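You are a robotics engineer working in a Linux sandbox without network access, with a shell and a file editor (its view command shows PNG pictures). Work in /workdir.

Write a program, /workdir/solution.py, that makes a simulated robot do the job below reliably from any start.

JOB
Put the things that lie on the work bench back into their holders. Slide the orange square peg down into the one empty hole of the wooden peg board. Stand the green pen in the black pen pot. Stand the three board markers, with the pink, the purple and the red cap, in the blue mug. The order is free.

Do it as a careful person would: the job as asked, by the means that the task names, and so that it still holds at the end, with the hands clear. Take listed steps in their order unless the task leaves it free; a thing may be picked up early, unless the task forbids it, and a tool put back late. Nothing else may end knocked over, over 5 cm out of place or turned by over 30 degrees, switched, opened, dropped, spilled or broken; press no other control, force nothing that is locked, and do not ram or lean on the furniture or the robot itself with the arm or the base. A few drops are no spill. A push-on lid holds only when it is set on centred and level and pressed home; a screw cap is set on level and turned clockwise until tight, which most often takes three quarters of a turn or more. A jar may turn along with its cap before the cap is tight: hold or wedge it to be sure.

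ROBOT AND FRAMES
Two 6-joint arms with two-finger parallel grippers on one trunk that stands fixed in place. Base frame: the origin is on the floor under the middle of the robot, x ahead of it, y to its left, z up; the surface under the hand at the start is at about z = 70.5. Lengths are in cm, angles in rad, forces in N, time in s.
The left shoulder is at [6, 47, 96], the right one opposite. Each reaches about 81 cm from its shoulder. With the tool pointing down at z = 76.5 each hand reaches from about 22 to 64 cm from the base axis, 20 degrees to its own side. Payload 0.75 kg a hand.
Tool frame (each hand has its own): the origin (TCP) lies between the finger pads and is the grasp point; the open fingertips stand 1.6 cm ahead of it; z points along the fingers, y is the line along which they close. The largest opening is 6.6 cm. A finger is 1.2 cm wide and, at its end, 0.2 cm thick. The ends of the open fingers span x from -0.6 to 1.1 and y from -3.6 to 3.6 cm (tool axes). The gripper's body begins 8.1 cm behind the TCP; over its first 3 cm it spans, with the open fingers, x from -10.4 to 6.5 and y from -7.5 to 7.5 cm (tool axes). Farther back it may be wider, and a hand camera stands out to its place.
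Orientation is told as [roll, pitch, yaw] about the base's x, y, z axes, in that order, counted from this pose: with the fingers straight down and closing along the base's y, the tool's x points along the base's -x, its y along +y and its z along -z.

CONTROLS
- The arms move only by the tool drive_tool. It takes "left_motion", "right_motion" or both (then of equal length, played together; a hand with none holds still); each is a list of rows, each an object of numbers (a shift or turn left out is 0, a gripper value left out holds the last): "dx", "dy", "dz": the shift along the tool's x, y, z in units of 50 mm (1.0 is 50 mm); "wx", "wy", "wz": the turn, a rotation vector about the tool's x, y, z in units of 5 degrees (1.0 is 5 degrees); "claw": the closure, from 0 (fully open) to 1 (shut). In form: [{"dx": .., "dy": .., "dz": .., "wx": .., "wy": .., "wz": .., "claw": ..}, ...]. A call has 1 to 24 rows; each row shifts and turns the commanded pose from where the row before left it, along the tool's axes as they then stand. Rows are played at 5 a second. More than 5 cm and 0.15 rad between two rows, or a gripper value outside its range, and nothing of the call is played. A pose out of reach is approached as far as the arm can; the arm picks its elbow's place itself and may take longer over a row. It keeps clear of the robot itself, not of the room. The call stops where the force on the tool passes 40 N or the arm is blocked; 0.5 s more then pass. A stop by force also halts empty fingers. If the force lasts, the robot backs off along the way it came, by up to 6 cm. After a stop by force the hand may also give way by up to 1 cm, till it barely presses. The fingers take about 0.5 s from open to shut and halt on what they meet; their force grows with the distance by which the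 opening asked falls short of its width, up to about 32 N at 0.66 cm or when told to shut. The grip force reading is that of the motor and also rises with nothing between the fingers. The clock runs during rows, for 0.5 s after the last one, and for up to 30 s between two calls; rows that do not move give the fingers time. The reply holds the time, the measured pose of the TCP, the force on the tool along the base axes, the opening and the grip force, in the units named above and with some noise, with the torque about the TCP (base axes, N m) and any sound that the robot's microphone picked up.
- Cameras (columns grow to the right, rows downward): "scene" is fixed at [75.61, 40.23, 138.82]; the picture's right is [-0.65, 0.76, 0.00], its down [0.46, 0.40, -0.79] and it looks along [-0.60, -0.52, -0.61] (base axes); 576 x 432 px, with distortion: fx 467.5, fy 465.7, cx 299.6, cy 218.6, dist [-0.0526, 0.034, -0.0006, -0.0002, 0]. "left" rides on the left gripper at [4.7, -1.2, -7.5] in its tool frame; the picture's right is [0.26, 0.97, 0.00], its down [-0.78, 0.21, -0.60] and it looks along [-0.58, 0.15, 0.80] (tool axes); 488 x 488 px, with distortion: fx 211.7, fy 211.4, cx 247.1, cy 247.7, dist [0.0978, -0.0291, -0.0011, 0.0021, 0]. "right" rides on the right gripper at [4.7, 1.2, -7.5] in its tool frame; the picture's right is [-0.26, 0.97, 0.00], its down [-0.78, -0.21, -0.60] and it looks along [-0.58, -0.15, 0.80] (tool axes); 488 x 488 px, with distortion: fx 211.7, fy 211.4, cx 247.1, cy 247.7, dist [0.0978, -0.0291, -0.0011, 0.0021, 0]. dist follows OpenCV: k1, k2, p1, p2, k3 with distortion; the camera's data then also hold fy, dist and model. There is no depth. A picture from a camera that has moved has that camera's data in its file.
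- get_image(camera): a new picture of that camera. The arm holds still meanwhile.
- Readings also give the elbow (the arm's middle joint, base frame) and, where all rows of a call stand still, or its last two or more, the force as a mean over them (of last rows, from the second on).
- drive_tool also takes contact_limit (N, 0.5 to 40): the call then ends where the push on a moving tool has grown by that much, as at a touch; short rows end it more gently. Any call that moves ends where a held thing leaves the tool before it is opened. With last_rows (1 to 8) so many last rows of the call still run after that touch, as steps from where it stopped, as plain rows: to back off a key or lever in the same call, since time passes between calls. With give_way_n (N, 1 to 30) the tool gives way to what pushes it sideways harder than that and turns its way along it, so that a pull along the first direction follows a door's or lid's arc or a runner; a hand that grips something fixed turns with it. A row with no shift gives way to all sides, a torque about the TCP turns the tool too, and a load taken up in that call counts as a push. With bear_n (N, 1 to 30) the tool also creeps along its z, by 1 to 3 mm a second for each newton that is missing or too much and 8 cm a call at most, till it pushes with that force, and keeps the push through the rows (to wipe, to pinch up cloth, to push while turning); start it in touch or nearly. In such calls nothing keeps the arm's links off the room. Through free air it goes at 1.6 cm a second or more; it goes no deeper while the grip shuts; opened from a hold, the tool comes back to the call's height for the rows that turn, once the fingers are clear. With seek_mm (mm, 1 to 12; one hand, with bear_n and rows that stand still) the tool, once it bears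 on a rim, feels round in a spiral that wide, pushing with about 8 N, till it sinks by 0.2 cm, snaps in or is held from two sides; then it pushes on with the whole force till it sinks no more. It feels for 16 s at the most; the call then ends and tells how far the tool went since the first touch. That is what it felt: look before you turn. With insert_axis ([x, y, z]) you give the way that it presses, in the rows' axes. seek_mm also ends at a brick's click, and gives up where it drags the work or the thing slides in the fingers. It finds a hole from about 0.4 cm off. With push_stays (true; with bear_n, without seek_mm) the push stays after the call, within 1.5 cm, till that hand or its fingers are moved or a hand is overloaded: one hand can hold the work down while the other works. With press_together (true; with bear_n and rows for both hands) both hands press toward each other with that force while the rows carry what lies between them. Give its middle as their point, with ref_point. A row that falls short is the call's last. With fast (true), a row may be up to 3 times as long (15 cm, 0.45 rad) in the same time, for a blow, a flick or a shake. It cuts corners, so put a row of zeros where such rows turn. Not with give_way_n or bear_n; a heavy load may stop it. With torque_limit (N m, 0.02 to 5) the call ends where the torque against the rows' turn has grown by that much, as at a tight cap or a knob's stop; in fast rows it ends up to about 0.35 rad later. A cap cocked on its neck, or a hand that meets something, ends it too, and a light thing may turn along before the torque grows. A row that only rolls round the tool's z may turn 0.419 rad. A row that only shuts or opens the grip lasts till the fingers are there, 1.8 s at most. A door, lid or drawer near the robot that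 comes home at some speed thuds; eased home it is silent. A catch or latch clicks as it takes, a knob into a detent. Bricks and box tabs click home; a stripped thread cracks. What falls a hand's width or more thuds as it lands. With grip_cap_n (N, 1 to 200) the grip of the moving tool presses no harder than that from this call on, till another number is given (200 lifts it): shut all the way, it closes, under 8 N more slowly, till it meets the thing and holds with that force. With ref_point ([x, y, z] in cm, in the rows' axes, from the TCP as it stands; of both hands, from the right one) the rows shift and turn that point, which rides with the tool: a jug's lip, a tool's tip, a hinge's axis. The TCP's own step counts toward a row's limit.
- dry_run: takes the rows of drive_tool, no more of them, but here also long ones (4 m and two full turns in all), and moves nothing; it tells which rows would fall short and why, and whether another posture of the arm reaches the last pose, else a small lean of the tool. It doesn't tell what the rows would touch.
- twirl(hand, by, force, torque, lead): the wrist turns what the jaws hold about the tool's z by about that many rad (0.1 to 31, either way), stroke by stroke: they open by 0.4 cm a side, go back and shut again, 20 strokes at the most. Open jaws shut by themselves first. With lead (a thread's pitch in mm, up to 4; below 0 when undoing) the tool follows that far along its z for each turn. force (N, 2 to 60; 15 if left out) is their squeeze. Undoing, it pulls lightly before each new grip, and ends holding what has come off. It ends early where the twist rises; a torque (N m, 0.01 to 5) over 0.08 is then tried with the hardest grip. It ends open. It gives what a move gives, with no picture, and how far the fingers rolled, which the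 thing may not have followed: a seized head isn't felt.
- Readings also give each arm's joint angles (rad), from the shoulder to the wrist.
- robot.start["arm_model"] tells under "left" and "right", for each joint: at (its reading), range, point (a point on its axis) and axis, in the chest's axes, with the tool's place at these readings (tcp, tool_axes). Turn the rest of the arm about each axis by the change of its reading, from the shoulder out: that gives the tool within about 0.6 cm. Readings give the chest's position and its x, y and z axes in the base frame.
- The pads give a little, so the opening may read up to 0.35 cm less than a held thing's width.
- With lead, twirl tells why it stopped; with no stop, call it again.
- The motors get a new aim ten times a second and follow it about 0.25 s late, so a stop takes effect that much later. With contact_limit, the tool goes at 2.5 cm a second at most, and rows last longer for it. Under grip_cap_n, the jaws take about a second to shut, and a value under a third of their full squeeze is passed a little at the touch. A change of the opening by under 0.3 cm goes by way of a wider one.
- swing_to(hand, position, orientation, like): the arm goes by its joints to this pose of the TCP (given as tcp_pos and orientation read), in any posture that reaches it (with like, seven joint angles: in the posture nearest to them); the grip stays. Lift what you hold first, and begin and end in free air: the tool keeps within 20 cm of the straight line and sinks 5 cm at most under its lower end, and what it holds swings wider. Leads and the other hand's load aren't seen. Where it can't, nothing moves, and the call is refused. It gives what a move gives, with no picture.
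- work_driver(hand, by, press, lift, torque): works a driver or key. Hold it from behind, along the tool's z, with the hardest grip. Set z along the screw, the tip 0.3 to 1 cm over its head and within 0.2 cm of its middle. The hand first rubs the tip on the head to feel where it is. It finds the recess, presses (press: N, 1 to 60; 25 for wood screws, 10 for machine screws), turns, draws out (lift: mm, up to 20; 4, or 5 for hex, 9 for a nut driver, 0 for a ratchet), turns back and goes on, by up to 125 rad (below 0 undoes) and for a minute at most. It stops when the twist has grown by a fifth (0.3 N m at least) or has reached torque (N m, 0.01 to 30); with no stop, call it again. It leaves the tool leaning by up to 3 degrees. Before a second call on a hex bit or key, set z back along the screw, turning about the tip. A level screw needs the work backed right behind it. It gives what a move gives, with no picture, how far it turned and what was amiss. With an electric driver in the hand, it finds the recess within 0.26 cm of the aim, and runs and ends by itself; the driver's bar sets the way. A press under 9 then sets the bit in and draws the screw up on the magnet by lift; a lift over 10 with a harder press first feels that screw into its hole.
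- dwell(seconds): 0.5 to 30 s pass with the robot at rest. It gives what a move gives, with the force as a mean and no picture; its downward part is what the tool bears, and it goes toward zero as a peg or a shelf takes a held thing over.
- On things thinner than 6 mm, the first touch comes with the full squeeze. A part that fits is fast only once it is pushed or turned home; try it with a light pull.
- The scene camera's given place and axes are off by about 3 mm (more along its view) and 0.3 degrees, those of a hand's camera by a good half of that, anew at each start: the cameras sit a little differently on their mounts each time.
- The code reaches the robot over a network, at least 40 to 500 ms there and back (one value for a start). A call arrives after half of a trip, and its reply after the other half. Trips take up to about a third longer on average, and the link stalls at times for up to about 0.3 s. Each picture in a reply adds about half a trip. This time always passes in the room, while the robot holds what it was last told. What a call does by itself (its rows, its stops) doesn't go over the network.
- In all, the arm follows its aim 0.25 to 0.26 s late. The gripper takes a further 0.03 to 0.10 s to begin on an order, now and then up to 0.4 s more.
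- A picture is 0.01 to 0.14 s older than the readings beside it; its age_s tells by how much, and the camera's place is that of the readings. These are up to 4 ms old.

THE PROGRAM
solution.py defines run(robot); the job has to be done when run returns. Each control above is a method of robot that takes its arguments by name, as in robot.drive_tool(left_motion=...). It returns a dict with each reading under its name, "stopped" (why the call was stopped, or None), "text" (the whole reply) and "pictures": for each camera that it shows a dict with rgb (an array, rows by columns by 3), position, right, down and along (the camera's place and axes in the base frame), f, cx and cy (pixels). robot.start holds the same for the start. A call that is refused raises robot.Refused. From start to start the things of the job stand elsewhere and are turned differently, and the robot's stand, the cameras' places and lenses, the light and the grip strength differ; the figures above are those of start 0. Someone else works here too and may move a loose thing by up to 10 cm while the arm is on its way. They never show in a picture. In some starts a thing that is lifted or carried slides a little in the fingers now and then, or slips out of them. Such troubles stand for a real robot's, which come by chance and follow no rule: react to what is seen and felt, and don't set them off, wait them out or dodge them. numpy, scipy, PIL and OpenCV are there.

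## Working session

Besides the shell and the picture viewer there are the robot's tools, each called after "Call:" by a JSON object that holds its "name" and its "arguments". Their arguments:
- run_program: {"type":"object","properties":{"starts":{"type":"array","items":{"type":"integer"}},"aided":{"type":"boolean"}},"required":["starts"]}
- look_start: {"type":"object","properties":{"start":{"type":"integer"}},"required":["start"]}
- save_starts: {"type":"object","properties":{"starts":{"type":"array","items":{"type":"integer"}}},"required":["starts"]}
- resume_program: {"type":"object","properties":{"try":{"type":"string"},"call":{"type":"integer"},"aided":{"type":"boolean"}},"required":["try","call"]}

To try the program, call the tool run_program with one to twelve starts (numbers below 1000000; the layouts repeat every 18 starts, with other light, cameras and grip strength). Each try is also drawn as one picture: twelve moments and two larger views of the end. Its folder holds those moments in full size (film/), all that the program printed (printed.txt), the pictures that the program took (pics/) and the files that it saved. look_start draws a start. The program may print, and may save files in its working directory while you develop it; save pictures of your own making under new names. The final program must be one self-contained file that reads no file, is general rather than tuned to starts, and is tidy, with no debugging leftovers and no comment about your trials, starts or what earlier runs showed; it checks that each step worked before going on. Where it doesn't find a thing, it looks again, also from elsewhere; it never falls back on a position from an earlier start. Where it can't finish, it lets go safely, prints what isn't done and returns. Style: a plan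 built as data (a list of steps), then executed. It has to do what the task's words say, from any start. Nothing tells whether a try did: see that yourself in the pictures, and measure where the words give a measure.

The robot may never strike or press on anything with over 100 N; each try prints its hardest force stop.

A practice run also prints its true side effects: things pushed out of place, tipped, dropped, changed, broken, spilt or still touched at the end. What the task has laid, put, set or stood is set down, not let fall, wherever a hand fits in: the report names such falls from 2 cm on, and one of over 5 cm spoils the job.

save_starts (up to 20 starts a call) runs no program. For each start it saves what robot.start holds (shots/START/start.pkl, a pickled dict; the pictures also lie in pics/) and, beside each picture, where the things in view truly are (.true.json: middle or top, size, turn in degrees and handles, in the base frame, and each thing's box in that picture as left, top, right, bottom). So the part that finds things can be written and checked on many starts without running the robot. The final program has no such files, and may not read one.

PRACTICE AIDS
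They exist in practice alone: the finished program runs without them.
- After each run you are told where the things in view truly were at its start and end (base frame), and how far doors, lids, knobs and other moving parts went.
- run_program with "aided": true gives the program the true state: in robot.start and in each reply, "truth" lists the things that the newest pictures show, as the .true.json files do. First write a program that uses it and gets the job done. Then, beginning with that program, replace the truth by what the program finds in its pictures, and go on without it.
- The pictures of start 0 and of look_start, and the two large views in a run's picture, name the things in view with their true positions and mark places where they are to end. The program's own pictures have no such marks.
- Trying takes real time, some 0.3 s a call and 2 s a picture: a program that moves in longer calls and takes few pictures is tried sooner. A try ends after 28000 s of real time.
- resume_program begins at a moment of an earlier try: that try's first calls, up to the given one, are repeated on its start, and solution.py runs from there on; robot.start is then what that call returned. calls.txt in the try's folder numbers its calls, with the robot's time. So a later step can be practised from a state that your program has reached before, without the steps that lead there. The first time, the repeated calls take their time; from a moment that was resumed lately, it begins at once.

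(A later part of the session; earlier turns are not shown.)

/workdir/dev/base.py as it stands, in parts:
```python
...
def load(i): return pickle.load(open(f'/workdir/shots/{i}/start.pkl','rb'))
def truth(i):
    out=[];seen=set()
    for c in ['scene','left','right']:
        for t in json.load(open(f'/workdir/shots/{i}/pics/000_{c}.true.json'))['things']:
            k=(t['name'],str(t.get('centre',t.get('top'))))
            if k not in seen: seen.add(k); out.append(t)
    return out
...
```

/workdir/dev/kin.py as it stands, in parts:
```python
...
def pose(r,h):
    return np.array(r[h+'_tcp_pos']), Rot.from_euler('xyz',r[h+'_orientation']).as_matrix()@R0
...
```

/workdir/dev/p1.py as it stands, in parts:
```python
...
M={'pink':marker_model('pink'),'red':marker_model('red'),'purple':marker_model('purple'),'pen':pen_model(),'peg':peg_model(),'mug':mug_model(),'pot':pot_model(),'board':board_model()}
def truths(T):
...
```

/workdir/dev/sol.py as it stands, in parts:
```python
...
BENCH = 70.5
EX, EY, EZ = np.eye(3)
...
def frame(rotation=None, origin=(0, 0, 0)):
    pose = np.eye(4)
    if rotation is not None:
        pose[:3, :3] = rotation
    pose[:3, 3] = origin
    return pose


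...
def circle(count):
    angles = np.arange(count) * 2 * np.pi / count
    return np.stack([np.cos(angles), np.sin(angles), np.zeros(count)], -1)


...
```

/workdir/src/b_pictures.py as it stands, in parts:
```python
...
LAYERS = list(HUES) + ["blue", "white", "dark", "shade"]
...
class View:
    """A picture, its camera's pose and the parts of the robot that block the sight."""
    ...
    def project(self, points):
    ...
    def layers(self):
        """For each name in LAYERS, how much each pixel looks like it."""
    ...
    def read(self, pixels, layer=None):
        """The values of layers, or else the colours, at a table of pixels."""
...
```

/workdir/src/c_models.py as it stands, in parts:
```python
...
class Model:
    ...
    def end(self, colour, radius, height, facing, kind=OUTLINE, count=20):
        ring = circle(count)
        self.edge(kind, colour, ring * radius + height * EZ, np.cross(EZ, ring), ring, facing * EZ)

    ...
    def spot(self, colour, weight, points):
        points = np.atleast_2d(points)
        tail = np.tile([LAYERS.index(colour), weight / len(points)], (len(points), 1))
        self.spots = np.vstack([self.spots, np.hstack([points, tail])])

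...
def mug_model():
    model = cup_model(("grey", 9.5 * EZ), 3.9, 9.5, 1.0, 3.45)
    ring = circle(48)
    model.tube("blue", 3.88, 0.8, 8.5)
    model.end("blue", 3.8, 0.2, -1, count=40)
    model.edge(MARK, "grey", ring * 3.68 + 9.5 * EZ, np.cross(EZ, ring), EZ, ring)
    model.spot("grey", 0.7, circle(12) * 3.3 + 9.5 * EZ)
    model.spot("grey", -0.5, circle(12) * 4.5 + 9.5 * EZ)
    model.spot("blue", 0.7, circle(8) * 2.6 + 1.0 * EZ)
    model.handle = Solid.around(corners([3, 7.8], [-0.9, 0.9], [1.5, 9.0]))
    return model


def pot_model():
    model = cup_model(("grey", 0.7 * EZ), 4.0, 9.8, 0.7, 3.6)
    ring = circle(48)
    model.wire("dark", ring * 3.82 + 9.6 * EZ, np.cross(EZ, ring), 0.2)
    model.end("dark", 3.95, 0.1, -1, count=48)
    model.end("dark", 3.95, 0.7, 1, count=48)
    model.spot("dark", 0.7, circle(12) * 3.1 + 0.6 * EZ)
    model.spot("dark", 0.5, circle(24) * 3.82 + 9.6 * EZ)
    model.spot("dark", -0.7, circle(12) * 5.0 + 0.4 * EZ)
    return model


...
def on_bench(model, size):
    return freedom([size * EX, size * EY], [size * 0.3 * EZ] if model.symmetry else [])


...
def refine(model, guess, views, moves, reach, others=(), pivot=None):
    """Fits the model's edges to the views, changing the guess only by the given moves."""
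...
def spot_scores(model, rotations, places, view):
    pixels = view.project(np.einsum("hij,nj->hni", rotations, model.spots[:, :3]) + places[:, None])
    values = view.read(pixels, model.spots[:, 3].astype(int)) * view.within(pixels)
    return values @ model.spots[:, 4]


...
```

```bash
cd /workdir && cat dev/kin.py dev/base.py dev/p1.py dev/t3.py dev/build.sh
```

```text
import numpy as np
from scipy.spatial.transform import Rotation as Rot
R0=np.diag([-1.,1,-1])
L1,A1,L2,L3=np.hypot(30,6),np.arctan2(6,30),30.,20.
SH={'left':np.array([6,47,96.]),'right':np.array([6,-47,96.])}
SG={'left':-1.,'right':1.}
LO=np.array([-3.054,-1.815,0.035,-3.054,-1.8326,-3.054]);HI=np.array([3.054,1.2217,3.1067,3.054,2.199,3.054])
def rz(a):
    c,s=np.cos(a),np.sin(a);return np.array([[c,-s,0],[s,c,0],[0,0,1.]])
def ry(a):
    c,s=np.cos(a),np.sin(a);return np.array([[c,0,s],[0,1,0],[-s,0,c]])
def fk(h,q):
    g=SG[h];R=rz(g*q[0]);e=SH[h]+R@ry(q[1]+A1)[:,2]*L1
    R=R@ry(q[1]+q[2]);w=e+R[:,2]*L2
    R=R@rz(g*q[3])@ry(q[4])@rz(g*q[5])
    return w+R[:,2]*L3,R
def ik(h,p,R,flip=False):
    g=SG[h];w=p-R[:,2]*L3-SH[h];az=np.arctan2(w[1],w[0]);r=np.hypot(w[0],w[1]);d=np.linalg.norm(w)
    c=(d*d-L1*L1-L2*L2)/(2*L1*L2)
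    if abs(c)>1: return None
    b=np.arccos(c);a=np.arctan2(r,w[2])-np.arctan2(L2*np.sin(b),L1+L2*np.cos(b))
    M=(rz(az)@ry(a+b)).T@R;s=-1 if flip else 1
    return np.array([g*az,a-A1,b+A1,g*np.arctan2(s*M[1,2],s*M[0,2]),s*np.arccos(np.clip(M[2,2],-1,1)),g*np.arctan2(s*M[2,1],-s*M[2,0])])
def pose(r,h):
    return np.array(r[h+'_tcp_pos']), Rot.from_euler('xyz',r[h+'_orientation']).as_matrix()@R0
def qs(r,h): return np.delete(np.array(r[h+'_joint angles']),2)
import numpy as np, cv2, pickle, json
from scipy.spatial.transform import Rotation as Rot
TZ=70.5
class Cam:
    def __init__(s,p):
        s.rgb=p['rgb']; s.p=np.array(p['position'],float)
        R=np.array([p['right'],p['down'],p['along']],float).T
        u,_,v=np.linalg.svd(R); s.R=u@v
        s.f=np.array([p['f'],p.get('fy',p['f'])]); s.c=np.array([p['cx'],p['cy']]); s.d=np.array(p.get('dist',[0]*5),float)
    def proj(s,P):
        Q=(np.asarray(P,float)-s.p)@s.R
        z=np.maximum(Q[...,2],1e-3); x=np.clip(Q[...,0]/z,-1.6,1.6); y=np.clip(Q[...,1]/z,-1.6,1.6)
        k1,k2,p1,p2,k3=s.d; r=x*x+y*y; rr=np.minimum(r,2.6); g=1+rr*(k1+rr*(k2+rr*k3))
        return np.stack([x*g+2*p1*x*y+p2*(r+2*x*x),y*g+p1*(r+2*y*y)+2*p2*x*y],-1)*s.f+s.c
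def load(i): return pickle.load(open(f'/workdir/shots/{i}/start.pkl','rb'))
def truth(i):
    out=[];seen=set()
    for c in ['scene','left','right']:
        for t in json.load(open(f'/workdir/shots/{i}/pics/000_{c}.true.json'))['things']:
            k=(t['name'],str(t.get('centre',t.get('top'))))
            if k not in seen: seen.add(k); out.append(t)
    return out
def top(cam,x0=15,x1=75,y0=-45,y1=45,res=0.15,z=TZ):
    X,Y=np.meshgrid(np.arange(x0,x1,res),np.arange(y0,y1,res),indexing='ij')
    uv=cam.proj(np.stack([X,Y,X*0+z],-1)).astype(np.float32)
    return cv2.remap(cam.rgb,uv[...,0],uv[...,1],cv2.INTER_CUBIC)
import sys,time,pickle,json
from sol import *
from base import load,truth
np.set_printoptions(precision=2,suppress=True,linewidth=200)
def draw(im,view,model,pose,k=1,col=(0,255,0),others=()):
    p,o,l,_=model.seen_edges(pose,view,others)
    for u in view.project(p): cv2.circle(im,tuple(((u+.5)*k-.5).round().astype(int).tolist()),1 if k>2 else 0,col,-1)
M={'pink':marker_model('pink'),'red':marker_model('red'),'purple':marker_model('purple'),'pen':pen_model(),'peg':peg_model(),'mug':mug_model(),'pot':pot_model(),'board':board_model()}
def truths(T):
    hole=[t for t in T if t['name']=='left peg hole'][0]['top'];o={'board':(np.array(hole)-[0,5.5,0],0)}
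    for t in T:
        n=t['name'];c=np.array(t.get('centre',[0,0,0]))
        if n=='board marker': o[{-17:'pink',-1:'purple',-3:'red'}[round(c[1]-hole[1])]]=(c+[0.875,0,0],0)
        if n=='pen':o['pen']=(c,t['yaw'])
        if n=='pen pot':o['pot']=(c,0)
        if n=='mug':o['mug']=(c-1.9*np.array([np.cos(np.radians(t['yaw'])),np.sin(np.radians(t['yaw'])),0]),0)
        if n=='square peg' and c[2]<74.6:o['peg']=(c,t['yaw'])
    return o
allowed=lambda p:(p[...,0]>18)&(p[...,0]<70)&(np.abs(p[...,1])<48)
if __name__=='__main__':
  for i in range(18):
    s=load(i);v=View(s['pictures']['scene']);T=truths(truth(i));im=cv2.resize(s['pictures']['scene']['rgb'],None,fx=3,fy=3,interpolation=cv2.INTER_CUBIC)
    t=time.time();F={n:search(m,v,allowed) for n,m in M.items()};t=time.time()-t
    E={n:f[0].pose[:2,3]-T[n][0][:2] for n,f in F.items() if f and n in T};off=np.median(list(E.values()),0)
    out=[]
    for n,f in F.items():
        if not f: out.append(n+' NONE');continue
        draw(im,v,M[n],f[0].pose,3);R=f[0].pose
        alt=[g.support for g in f if np.linalg.norm(g.pose[:3,3]-R[:3,3])>3]
        ye=''
        if n in('peg','board'): ye='/%.0f'%((np.degrees(np.arctan2(R[1,0],R[0,0]))-T[n][1]+45)%90-45)
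        out.append('%s %.2f e%.1f%s%s'%(n,f[0].support,np.linalg.norm(E[n]-off),ye,' alt%.2f'%alt[0] if alt else ''))
    print(i,off,'%.1fs'%t,' | '.join(out));cv2.imwrite(f'o{i}.png',im[...,::-1])
from base import *; from kin import *
from scipy.optimize import least_squares
np.set_printoptions(precision=3,suppress=True,linewidth=200)
def grav(h,q):
    # levers (m) of the hand about joints 2,3,5,4
    g=SG[h];R=rz(g*q[0]);ax=R[:,1];e=SH[h]+R@ry(q[1]+A1)[:,2]*L1
    R=R@ry(q[1]+q[2]);w=e+R[:,2]*L2;a4=g*R[:,2];R=R@rz(g*q[3]);a5=R[:,1];R=R@ry(q[4]);c=w+R[:,2]*10
    f=np.array([0,0,-1.]);t=lambda o,a,c:np.cross(c-o,f)@a/100
    return np.array([0,t(SH[h],ax,c),t(e,ax,c),t(w,a4,c),t(w,a5,c),0])
for st in (3,7):
    O=[o for o in pickle.load(open(f'err{st}.pkl','rb')) if o['quality'][2]>0.66 and o['quality'][3]>0.3]
    for use in ('', 'w','wm','wmg','wmgb'):
        def res(x,prior=True):
            out=[]
            for o in O:
                k=0 if o['h']=='left' else 1
                q=ik(o['h'],o['p'],o['R'])
                q=q+x[6*k:6*k+6]+x[30:36]*grav(o['h'],q)+x[36:42]*np.tanh((o['qc']-o['q']+np.array([0,9,-4,0,3,0])*1e-3)/0.005)
                p,R=fk(o['h'],q); m=x[18+6*k:24+6*k]
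                cp=p+R@(o['R'].T@(o['cp']-o['p'])+m[:3]); cR=R@Rot.from_rotvec(m[3:]).as_matrix()@o['R'].T@o['cR']
                W=Rot.from_rotvec(x[15:18]).as_matrix(); c0=np.array([40,0,70.5])
                cp=W@(cp-c0)+c0+x[12:15]; cR=W@cR
                out.append(np.r_[cp-o['tp'],Rot.from_matrix(cR@o['tR'].T).as_rotvec()*20])
            out=np.array(out)
            if not prior: return out
            s=np.r_[[.05]*12,np.array([.5]*3+[.005]*3)*(1 if 'w' in use else 1e-4),np.array(([.15]*3+[.003]*3)*2)*(1 if 'm' in use else 1e-4),[.1 if 'g' in use else 1e-6]*6,[.01 if 'b' in use else 1e-6]*6]
            return np.r_[out.ravel()/0.08,x/s]
        x=least_squares(res,np.zeros(42),x_scale=0.01).x
        r=res(x,False); print(st,use,len(O),'rms',np.sqrt((r**2).mean(0)))
    print(x.reshape(-1,6))
#!/bin/bash
cd /workdir; cat src/[a-y]_*.py > dev/sol.py; cp dev/sol.py solution.py
if [ "$1" = debug ]; then cat src/z_debug.py >> solution.py; fi
```

```bash
cd /workdir && sed -i 's/ring \* 3.68 + 9.5/ring * 3.8 + 9.5/' src/c_models.py && dev/build.sh && cd dev && python p1.py
```

```text
0 [-1.   -1.05] 3.2s pink 0.99 e0.6 alt0.69 | red 0.99 e0.2 alt0.93 | purple 0.98 e0.2 | pen 0.95 e0.2 alt0.75 | peg 0.87 e0.2/4 alt0.84 | mug 0.98 e0.6 | pot 0.91 e0.3 | board 0.91 e0.5/0 alt0.65
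1 [-0.08  0.56] 2.8s pink 0.98 e0.4 alt0.84 | red 0.96 e0.4 alt0.83 | purple 0.97 e0.3 alt0.71 | pen 0.98 e0.1 alt0.86 | peg 0.98 e0.2/-5 alt0.87 | mug 0.92 e0.2 | pot 0.86 e0.0 | board 0.95 e0.1/0 alt0.72
2 [ 0.08 -0.16] 3.6s pink 1.00 e0.2 | red 0.99 e0.1 alt0.91 | purple 0.99 e0.0 alt0.65 | pen 0.87 e0.3 alt0.73 | peg 0.90 e0.4/-0 alt0.67 | mug 0.87 e0.1 | pot NONE | board 0.97 e0.2/-0 alt0.60
3 [ 0.37 -0.8 ] 3.4s pink 0.91 e0.4 alt0.73 | red 0.95 e0.2 alt0.84 | purple 0.94 e0.0 alt0.51 | pen 0.97 e0.2 alt0.85 | peg 0.86 e0.1/4 alt0.76 | mug 0.92 e0.1 | pot NONE | board 0.90 e0.1/-0 alt0.64
4 [ 0.08 -1.22] 2.7s pink 0.92 e0.5 alt0.51 | red 0.98 e0.2 alt0.83 | purple 1.00 e0.3 alt0.65 | pen 0.89 e1.0 alt0.74 | peg 0.96 e0.5/1 alt0.52 | mug 0.94 e0.8 | pot 0.91 e0.4 | board 0.95 e0.3/-0 alt0.72
5 [0.36 0.  ] 2.6s pink 0.95 e0.3 alt0.80 | red 0.96 e0.2 alt0.84 | purple 0.96 e0.1 alt0.65 | pen 0.98 e0.2 alt0.87 | peg 0.96 e0.1/5 alt0.75 | mug 0.96 e0.1 | pot 0.91 e0.2 | board 0.92 e0.0/-0 alt0.51
6 [-0.54 -0.94] 2.9s pink 0.97 e0.4 alt0.52 | red 0.99 e0.2 alt0.85 | purple 1.00 e0.3 alt0.68 | pen 0.97 e0.4 alt0.84 | peg 0.94 e0.3/-11 alt0.79 | mug 0.87 e0.5 | pot 0.90 e0.4 | board 0.95 e0.2/-0 alt0.70
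7 [ 0.06 -0.11] 2.8s pink 0.99 e0.2 alt0.51 | red 0.98 e0.1 alt0.77 | purple 0.99 e0.1 alt0.70 | pen 0.96 e0.1 alt0.85 | peg 0.95 e0.3/-9 alt0.72 | mug 0.82 e0.2 alt0.52 | pot 0.70 e0.1 | board 1.00 e0.2/0 alt0.63
8 [-0.2   0.03] 3.1s pink 0.97 e0.1 alt0.83 | red 0.97 e0.1 alt0.82 | purple 0.97 e0.1 alt0.67 | pen 0.97 e0.2 alt0.90 | peg 0.93 e0.2/4 alt0.59 | mug 0.98 e0.1 | pot 0.88 e0.3 | board 0.97 e0.3/-0 alt0.54
9 [-0.39 -0.73] 3.0s pink 0.96 e0.3 alt0.74 | red 0.99 e0.2 alt0.84 | purple 0.99 e0.0 alt0.66 | pen 0.90 e0.7 alt0.83 | peg 0.86 e0.1/6 alt0.71 | mug 0.96 e0.2 alt0.52 | pot 0.90 e0.3 | board 0.99 e0.0/0 alt0.55
10 [-0.06  0.04] 3.1s pink 0.91 e15.5 alt0.96 | red 0.97 e0.2 alt0.76 | purple 0.99 e0.0 alt0.69 | pen 0.98 e0.5 alt0.88 | peg 0.79 e0.0/3 alt0.64 | mug 0.92 e0.1 alt0.56 | pot 0.76 e0.0 alt0.68 | board 1.00 e0.0/0 alt0.58
11 [-0.92 -0.44] 2.7s pink 0.96 e0.6 alt0.80 | red 0.98 e0.2 alt0.87 | purple 0.98 e0.3 alt0.52 | pen 0.97 e0.1 alt0.84 | peg 0.88 e0.0/-7 alt0.84 | mug 0.96 e0.3 | pot 0.83 e0.3 | board 0.91 e0.2/-0 alt0.62
12 [0.4  0.18] 2.9s pink 0.99 e0.2 alt0.51 | red 1.00 e0.2 alt0.81 | purple 0.99 e0.0 alt0.72 | pen 0.96 e0.2 alt0.83 | peg 0.94 e0.0/-1 alt0.78 | mug 0.86 e0.1 alt0.52 | pot 0.83 e0.1 | board 0.99 e0.1/0 alt0.64
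13 [ 0.13 -0.33] 3.3s pink 0.97 e0.3 alt0.50 | red 0.97 e0.3 alt0.87 | purple 0.94 e0.1 alt0.60 | pen 0.97 e0.2 alt0.84 | peg 0.82 e0.2/5 alt0.69 | mug 0.90 e0.3 | pot 0.85 e0.0 | board 0.93 e0.1/0 alt0.86
14 [-0.34 -0.78] 2.9s pink 0.94 e0.6 alt0.51 | red 0.99 e0.3 alt0.85 | purple 0.99 e0.4 alt0.66 | pen 0.97 e0.6 alt0.88 | peg 0.92 e0.4/-7 alt0.70 | mug 0.94 e0.2 | pot 0.90 e0.3 | board 0.95 e0.1/-0 alt0.65
15 [-0.33 -0.63] 2.5s pink 0.99 e0.1 | red 0.88 e15.1 alt0.87 | purple 0.99 e0.1 alt0.71 | pen 0.97 e0.2 alt0.84 | peg 0.95 e0.4/1 alt0.91 | mug 0.92 e0.3 | pot 0.84 e0.3 | board 0.94 e0.3/0 alt0.66
16 [0.16 0.26] 3.3s pink 0.98 e0.4 alt0.51 | red 0.98 e0.2 alt0.88 | purple 0.96 e0.0 alt0.64 | pen 0.94 e0.4 alt0.87 | peg 0.90 e0.3/-1 alt0.67 | mug 0.93 e0.4 | pot 0.85 e0.3 | board 0.93 e0.0/-0 alt0.84
17 [ 0.57 -0.29] 3.3s pink 0.95 e0.2 | red 0.97 e0.3 alt0.81 | purple 0.98 e0.1 alt0.67 | pen 0.97 e0.7 alt0.85 | peg 0.95 e0.2/-5 alt0.73 | mug 0.97 e0.2 | pot 0.90 e0.3 | board 0.99 e0.1/0 alt0.61
```

View /workdir/start0/pics/000_scene.png

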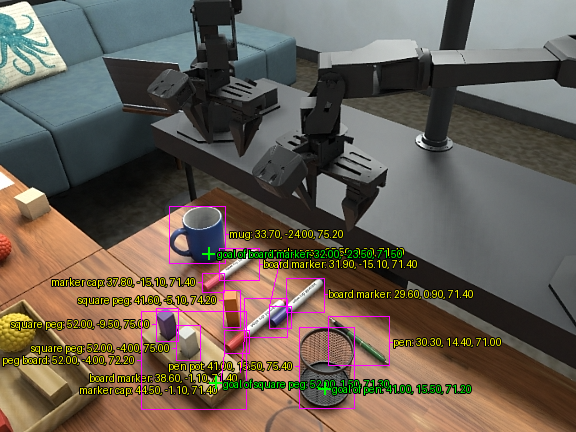

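```bash
cd /workdir && cat dev/p3.py && python - <<'E'
import json,pickle
t=json.load(open('shots/0/pics/000_scene.true.json'))
for x in t['things']: print(x)
s=pickle.load(open('shots/0/start.pkl','rb'))
print(s.keys()); print({k:v for k,v in s['pictures']['left'].items() if k!='rgb'})
E
```

```text
from p1 import *
tiles=[]
for st in (3,7):
    D=pickle.load(open(f'../runs/003_start{st}/log.pkl','rb'));L=[e for e in D['log'] if e['tag']=='pic']
    v0=View(L[0]['pic']);G=GrainMap(v0);f=search(M['mug'],v0,allowed)[0];n=0
    for e in [dict(h='right',pic=D['start']['pictures']['right'])]+L[1:]:
        if e['h']!='right': continue
        v=View(e['pic'])
        if not v.within(v.project(carry(f.pose,drum(4,0,9.5)))).all(): continue
        r=G.locate(v,8)
        if not r: continue
        v.pose=r[0];g=refine(M['mug'],f.pose,[v],on_bench(M['mug'],2),1.0)
        if g.support<0.6 or n>3: continue
        n+=1;print(st,g.support,g.pose[:3,3]-f.pose[:3,3])
        im=cv2.resize(e['pic']['rgb'],None,fx=4,fy=4,interpolation=cv2.INTER_CUBIC);draw(im,v,M['mug'],g.pose,4)
        u=(v.project(g.pose[:3,3]+[0,0,6])*4).astype(int);tiles.append(cv2.getRectSubPix(im,(450,450),tuple(u.tolist())))
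tiles+=[tiles[0]*0]*8
cv2.imwrite('a.png',np.vstack([np.hstack(tiles[:4]),np.hstack(tiles[4:8])])[...,::-1])
{'name': 'square peg', 'centre': [41.6, -5.1, 74.2], 'size': [2.2, 2.2, 7.5], 'yaw': -45.0, 'tilt': 0, 'foot_top_z': [70.5, 78.0], 'box': [223, 290, 240, 327]}
{'name': 'left peg hole', 'top': [52.0, 1.5, 71.3], 'size': [2.5, 2.5], 'yaw': -90.0}
{'name': 'pen', 'centre': [30.3, 14.4, 71.0], 'size': [14.2, 1.2, 1.0], 'yaw': -96.0, 'tilt': 0, 'foot_top_z': [70.5, 71.5], 'box': [328, 316, 389, 365]}
{'name': 'pen pot', 'centre': [41.0, 15.5, 75.4], 'size': [8.0, 8.0, 9.8], 'yaw': -115.0, 'tilt': 0, 'foot_top_z': [70.5, 80.3], 'box': [299, 327, 354, 408]}
{'name': 'board marker', 'centre': [31.9, -15.1, 71.4], 'size': [1.7, 1.7, 12.5], 'yaw': -90.0, 'tilt': 90, 'foot_top_z': [70.5, 72.2], 'box': [219, 248, 259, 280]}
{'name': 'mug', 'centre': [33.7, -24.0, 75.2], 'size': [11.6, 7.8, 9.5], 'yaw': -15.0, 'tilt': 0, 'foot_top_z': [70.5, 80.0], 'handles': [[38.9, -25.4, 76.0]], 'box': [169, 206, 225, 263]}
{'name': 'board marker', 'centre': [29.6, 0.9, 71.4], 'size': [1.7, 1.7, 12.5], 'yaw': -90.0, 'tilt': 90, 'foot_top_z': [70.5, 72.2], 'box': [286, 278, 324, 312]}
{'name': 'board marker', 'centre': [38.6, -1.1, 71.4], 'size': [1.7, 1.7, 12.5], 'yaw': -90.0, 'tilt': 90, 'foot_top_z': [70.5, 72.2], 'box': [244, 298, 287, 337]}
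{'name': 'marker cap', 'centre': [35.5, 0.9, 71.4], 'size': [1.8, 1.8, 4.2], 'yaw': -90.0, 'tilt': 90, 'foot_top_z': [70.5, 72.3], 'box': [269, 306, 291, 328]}
{'name': 'marker cap', 'centre': [37.8, -15.1, 71.4], 'size': [1.8, 1.8, 4.2], 'yaw': -90.0, 'tilt': 90, 'foot_top_z': [70.5, 72.3], 'box': [202, 273, 224, 292]}
{'name': 'marker cap', 'centre': [44.5, -1.1, 71.4], 'size': [1.8, 1.8, 4.2], 'yaw': -90.0, 'tilt': 90, 'foot_top_z': [70.5, 72.3], 'box': [224, 330, 249, 353]}
{'name': 'square peg', 'centre': [52.0, -9.5, 75.0], 'size': [2.2, 2.2, 7.5], 'yaw': -90.0, 'tilt': 0, 'foot_top_z': [71.3, 78.8], 'box': [156, 308, 178, 341]}
{'name': 'square peg', 'centre': [52.0, -4.0, 75.0], 'size': [2.2, 2.2, 7.5], 'yaw': -90.0, 'tilt': 0, 'foot_top_z': [71.3, 78.8], 'box': [176, 325, 200, 360]}
{'name': 'peg board', 'centre': [52.0, -4.0, 72.2], 'size': [18.0, 7.0, 3.4], 'yaw': -90.0, 'tilt': 0, 'foot_top_z': [70.5, 73.9], 'box': [141, 311, 246, 409]}
{'name': 'kitchen scale', 'centre': [55.0, 37.0, 71.4], 'size': [17.0, 22.0, 1.8], 'yaw': -90.0, 'tilt': 0, 'foot_top_z': [70.5, 72.3]}
dict_keys(['stopped', 'text', 't', 'left_tcp_pos', 'left_orientation', 'left_contact_force', 'left_ft_torque', 'left_grip_width', 'left_gripper_force', 'left_joint angles', 'left_elbow', 'right_tcp_pos', 'right_orientation', 'right_contact_force', 'right_ft_torque', 'right_grip_width', 'right_gripper_force', 'right_joint angles', 'right_elbow', 'chest position', 'chest axes', 'pictures', 'arm_model'])
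{'position': array([ 29.59,   8.1 , 106.42]), 'right': array([-0.2541,  0.9671,  0.0115]), 'down': array([0.78  , 0.1978, 0.5938]), 'along': array([ 0.572 ,  0.1598, -0.8046]), 'f': 211.7, 'cx': 247.1, 'cy': 247.7, 'fy': 211.4, 'dist': array([ 0.0978, -0.0291, -0.0011,  0.0021,  0.    ]), 'model': 'radial', 'age_s': 0.114}
```

```bash
cd /workdir/dev && cat > p4.py <<'E'
from p1 import *
tiles=[]
for i in (2,3,7,10):
    s=load(i);v=View(s['pictures']['scene']);T=truths(truth(i))
    c=T['pot'][0].copy();c[2]=BENCH
    g=frame(None,c);m=M['pot']
    f=refine(m,g,[v],on_bench(m,2),1.0);print(i,f.support,f.seen,f.pose[:3,3]-c,spot_scores(m,f.pose[None,:3,:3],f.pose[None,:3,3],v))
    u=v.project(c+[0,0,5]);col=[]
    for im in (s['pictures']['scene']['rgb'],)+tuple((np.dstack([v.layers[LAYERS.index(k)]]*3)*255).astype(np.uint8) for k in('dark','grey')):
        col.append(cv2.resize(cv2.getRectSubPix(im,(110,110),tuple(u.tolist())),None,fx=3,fy=3,interpolation=cv2.INTER_CUBIC))
    tiles.append(np.vstack(col))
cv2.imwrite('a.png',np.hstack(tiles)[...,::-1])
E
python p4.py
```

```text
2 0.76346767 1.0 [ 0.34 -0.06  0.  ] [0.7]
3 0.9049654 1.0 [ 0.45 -0.68  0.  ] [0.71]
7 0.69678223 1.0 [ 0.16 -0.19  0.  ] [0.81]
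10 0.7572746 1.0 [-0.05  0.01  0.  ] [0.93]
```

View /workdir/dev/a.png

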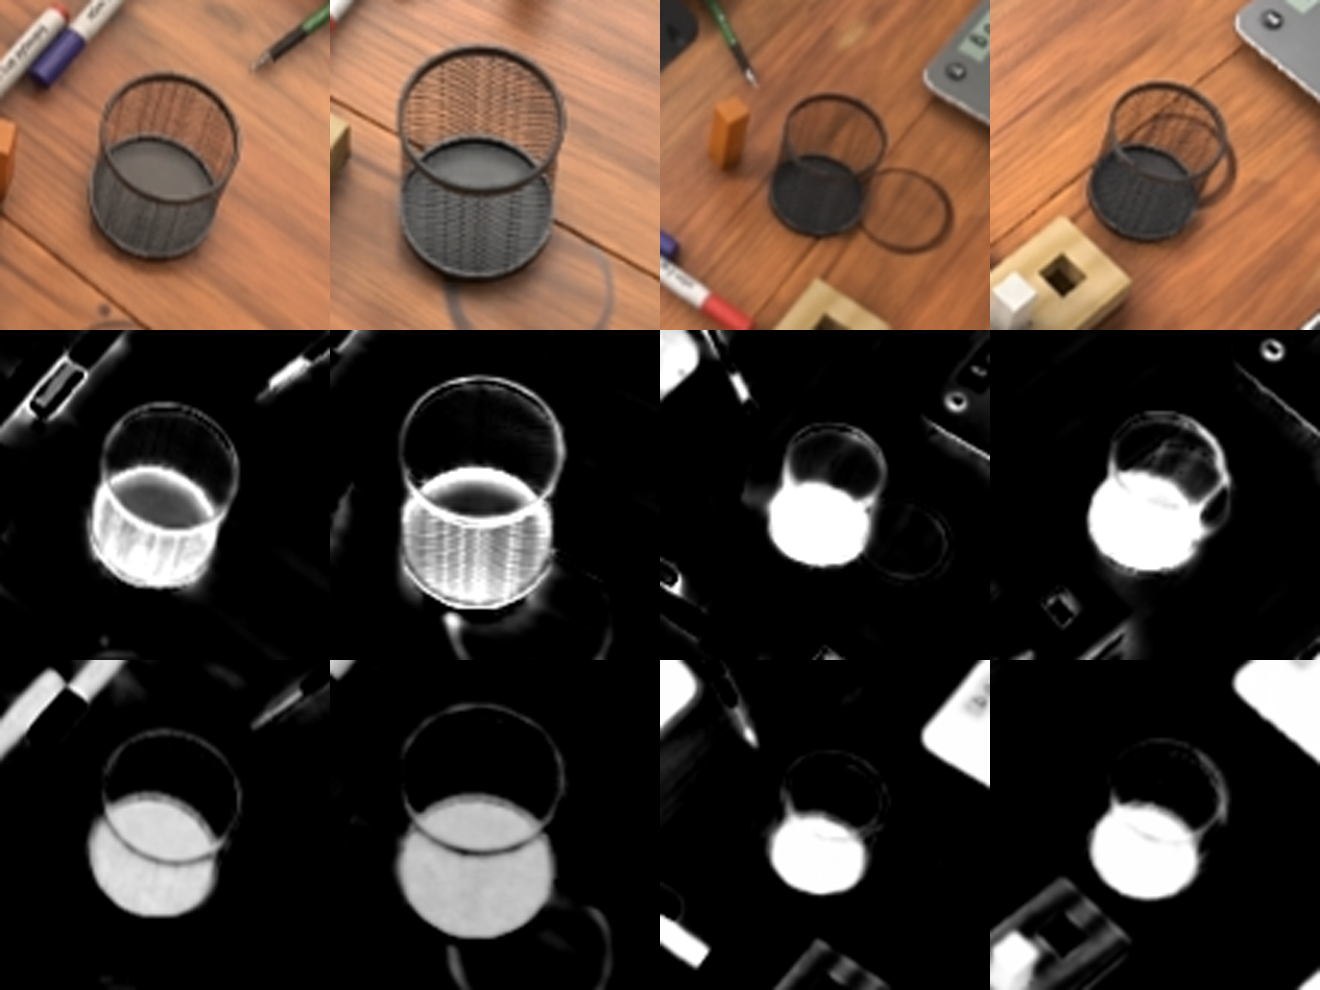

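```bash
cd /workdir && python - <<'E'
s=open('src/c_models.py').read()
s=s.replace('''    model.spot("dark", 0.7, circle(12) * 3.1 + 0.6 * EZ)
    model.spot("dark", 0.5, circle(24) * 3.82 + 9.6 * EZ)
    model.spot("dark", -0.7, circle(12) * 5.0 + 0.4 * EZ)
''','''    model.spot("grey", 0.8, circle(12) * 3.2 + 0.6 * EZ)
    model.spot("dark", 0.4, circle(24) * 3.82 + 9.6 * EZ)
    model.spot("grey", -0.8, circle(12) * 4.9 + 0.4 * EZ)
''')
s=s.replace('''    model.end("dark", 3.95, 0.1, -1, count=48)
    model.end("dark", 3.95, 0.7, 1, count=48)
''','''    model.end("grey", 3.95, 0.1, -1, count=48)
    model.end("grey", 3.95, 0.7, 1, count=48)
''')
open('src/c_models.py','w').write(s)
E
dev/build.sh && cd dev && python p1.py | sed 's/|.*| mug/ mug/'; cat ../runs/004_start0/printed.txt | head -40; ls ../runs/*/ ../runs/004_start0/pics
```

```text
0 [-1.   -1.05] 3.8s pink 0.99 e0.6 alt0.69  mug 0.98 e0.6 | pot 0.91 e0.3 | board 0.91 e0.5/0 alt0.65
1 [-0.08  0.57] 3.7s pink 0.98 e0.3 alt0.84  mug 0.92 e0.2 | pot 0.87 e0.0 | board 0.95 e0.1/0 alt0.72
2 [ 0.17 -0.13] 3.8s pink 1.00 e0.3  mug 0.87 e0.2 | pot 0.78 e0.2 | board 0.97 e0.1/-0 alt0.60
3 [ 0.37 -0.79] 3.6s pink 0.91 e0.4 alt0.73  mug 0.92 e0.1 | pot 0.90 e0.1 | board 0.90 e0.0/-0 alt0.64
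4 [ 0.08 -1.22] 2.8s pink 0.92 e0.5 alt0.51  mug 0.94 e0.8 | pot 0.93 e0.4 | board 0.95 e0.3/-0 alt0.72
5 [0.36 0.  ] 3.3s pink 0.95 e0.3 alt0.80  mug 0.96 e0.1 | pot 0.92 e0.2 | board 0.92 e0.0/-0 alt0.51
6 [-0.54 -0.94] 3.3s pink 0.97 e0.4 alt0.52  mug 0.87 e0.5 | pot 0.90 e0.4 | board 0.95 e0.2/-0 alt0.70
7 [ 0.06 -0.11] 3.1s pink 0.99 e0.2 alt0.51  mug 0.82 e0.2 alt0.52 | pot 0.71 e0.1 | board 1.00 e0.2/0 alt0.63
8 [-0.2   0.03] 3.3s pink 0.97 e0.1 alt0.83  mug 0.98 e0.1 | pot 0.93 e0.3 | board 0.97 e0.3/-0 alt0.54
9 [-0.39 -0.73] 3.1s pink 0.96 e0.3 alt0.74  mug 0.96 e0.2 alt0.52 | pot 0.91 e0.3 | board 0.99 e0.0/0 alt0.55
10 [-0.06  0.04] 2.8s pink 0.91 e15.5 alt0.96  mug 0.92 e0.1 alt0.56 | pot 0.77 e0.0 | board 1.00 e0.0/0 alt0.58
11 [-0.92 -0.44] 3.4s pink 0.96 e0.6 alt0.80  mug 0.96 e0.3 | pot 0.84 e0.3 | board 0.91 e0.2/-0 alt0.62
12 [0.4  0.18] 3.6s pink 0.99 e0.2 alt0.51  mug 0.86 e0.1 alt0.52 | pot 0.85 e0.1 | board 0.99 e0.1/0 alt0.64
13 [ 0.13 -0.34] 3.9s pink 0.97 e0.3 alt0.50  mug 0.90 e0.3 | pot 0.85 e0.0 | board 0.93 e0.1/0 alt0.86
14 [-0.34 -0.78] 3.5s pink 0.94 e0.5 alt0.51  mug 0.94 e0.2 | pot 0.89 e0.3 | board 0.95 e0.1/-0 alt0.65
15 [-0.33 -0.63] 3.3s pink 0.99 e0.1  mug 0.92 e0.3 | pot 0.84 e0.3 | board 0.94 e0.3/0 alt0.66
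16 [0.16 0.26] 4.2s pink 0.98 e0.4 alt0.51  mug 0.93 e0.4 | pot 0.85 e0.3 | board 0.93 e0.0/-0 alt0.84
17 [ 0.57 -0.29] 3.9s pink 0.95 e0.2  mug 0.97 e0.2 | pot 0.91 e0.2 | board 0.99 e0.1/0 alt0.61
1.8 None [-0.003  0.028 -0.005  0.     0.003  0.005]
3.5 None [-0.006  0.024 -0.002 -0.002  0.002 -0.002]
8.5 None [ 0.004  0.003  0.012  0.001 -0.003 -0.001]
12.8 None [ 0.002  0.008  0.007  0.001 -0.004 -0.006]
14.8 None [ 0.002  0.008  0.007 -0.003 -0.004  0.002]
18.8 None [ 0.001  0.01   0.005 -0.006 -0.004  0.015]
22.0 None [ 0.001  0.01   0.003 -0.001 -0.001 -0.009]
26.1 None [ 0.001  0.012  0.003 -0.003 -0.004  0.006]
29.2 None [ 0.001  0.012  0.003 -0.004 -0.003 -0.003]
0 6.61 0.1
0.25 4.98 0.0
0.5 3.27 0.1
0.75 1.66 0.0
1 0.02 25.2
38.4 None [-0.004  0.008  0.01   0.003 -0.001 -0.002]
30 72 0 every row is in reach
30 72 0.3 every row is in reach
30 72 0.6 every row is in reach
27 72 0 every row is in reach
27 72 0.3 every row is in reach
27 72 0.6 left hand would fall short: row 2 (row 2: the arm would meet the robot's body; short by 2.8 cm and 0.0 rad; no clear posture reach
25 72 0 every row is in reach
25 72 0.3 left hand would fall short: row 2 (row 2: the arm would meet the robot's body; short by 1.1 cm and 0.0 rad; no clear posture reach
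25 72 0.6 left hand would fall short: row 2 (row 2: the arm would meet the robot's body; short by 4.7 cm and 0.0 rad; no clear posture reach
23 72 0 left hand would fall short: row 2 (row 2: the arm would meet the robot's body; short by 1.0 cm and 0.0 rad; no clear posture reach
23 72 0.3 left hand would fall short: row 2 (row 2: the arm would meet the robot's body; short by 3.2 cm and 0.0 rad; no clear posture reach
23 72 0.6 left hand would fall short: row 2 (row 2: the arm would meet the robot's body; short by 6.7 cm and 0.0 rad; no clear posture reach
21 72 0 left hand would fall short: row 2 (row 2: the arm would meet the robot's body; short by 3.0 cm and 0.0 rad; no clear posture reach
21 72 0.3 left hand would fall short: row 2 (row 2: the arm would meet the robot's body; short by 5.2 cm and 0.0 rad; no clear posture reach
21 72 0.6 left hand would fall short: row 2 (row 2: the arm would meet the robot's body; short by 8.8 cm and 0.0 rad; no clear posture reach
19 72 0 left hand would fall short: row 2 (row 2: the arm would meet the robot's body; short by 5.1 cm and 0.0 rad; no clear posture reach
19 72 0.3 left hand would fall short: row 2 (row 2: the arm would meet the robot's body; short by 7.2 cm and 0.0 rad; no clear posture reach
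19 72 0.6 left hand would fall short: row 2 (row 2: the arm would meet the robot's body; short by 10.7 cm and 0.0 rad; no clear posture reac
../runs/002_start0/:
calls.txt
film
film.png
pics
printed.txt
solution.py

../runs/003_start3/:
calls.txt
film
film.png
log.pkl
pics
printed.txt
solution.py

../runs/003_start7/:
calls.txt
film
film.png
log.pkl
pics
printed.txt
solution.py

../runs/004_start0/:
calls.txt
film
film.png
log.pkl
pics
printed.txt
solution.py

../runs/004_start0/pics:
000_left.json
000_left.png
000_right.json
000_right.png
000_scene.json
000_scene.png
003_scene.json
003_scene.png
006_scene.json
006_scene.png
008_scene.json
008_scene.png
010_scene.json
010_scene.png
013_scene.json
013_scene.png
015_scene.json
015_scene.png
018_scene.json
018_scene.png
020_scene.json
020_scene.png
028_left.json
028_left.png
```

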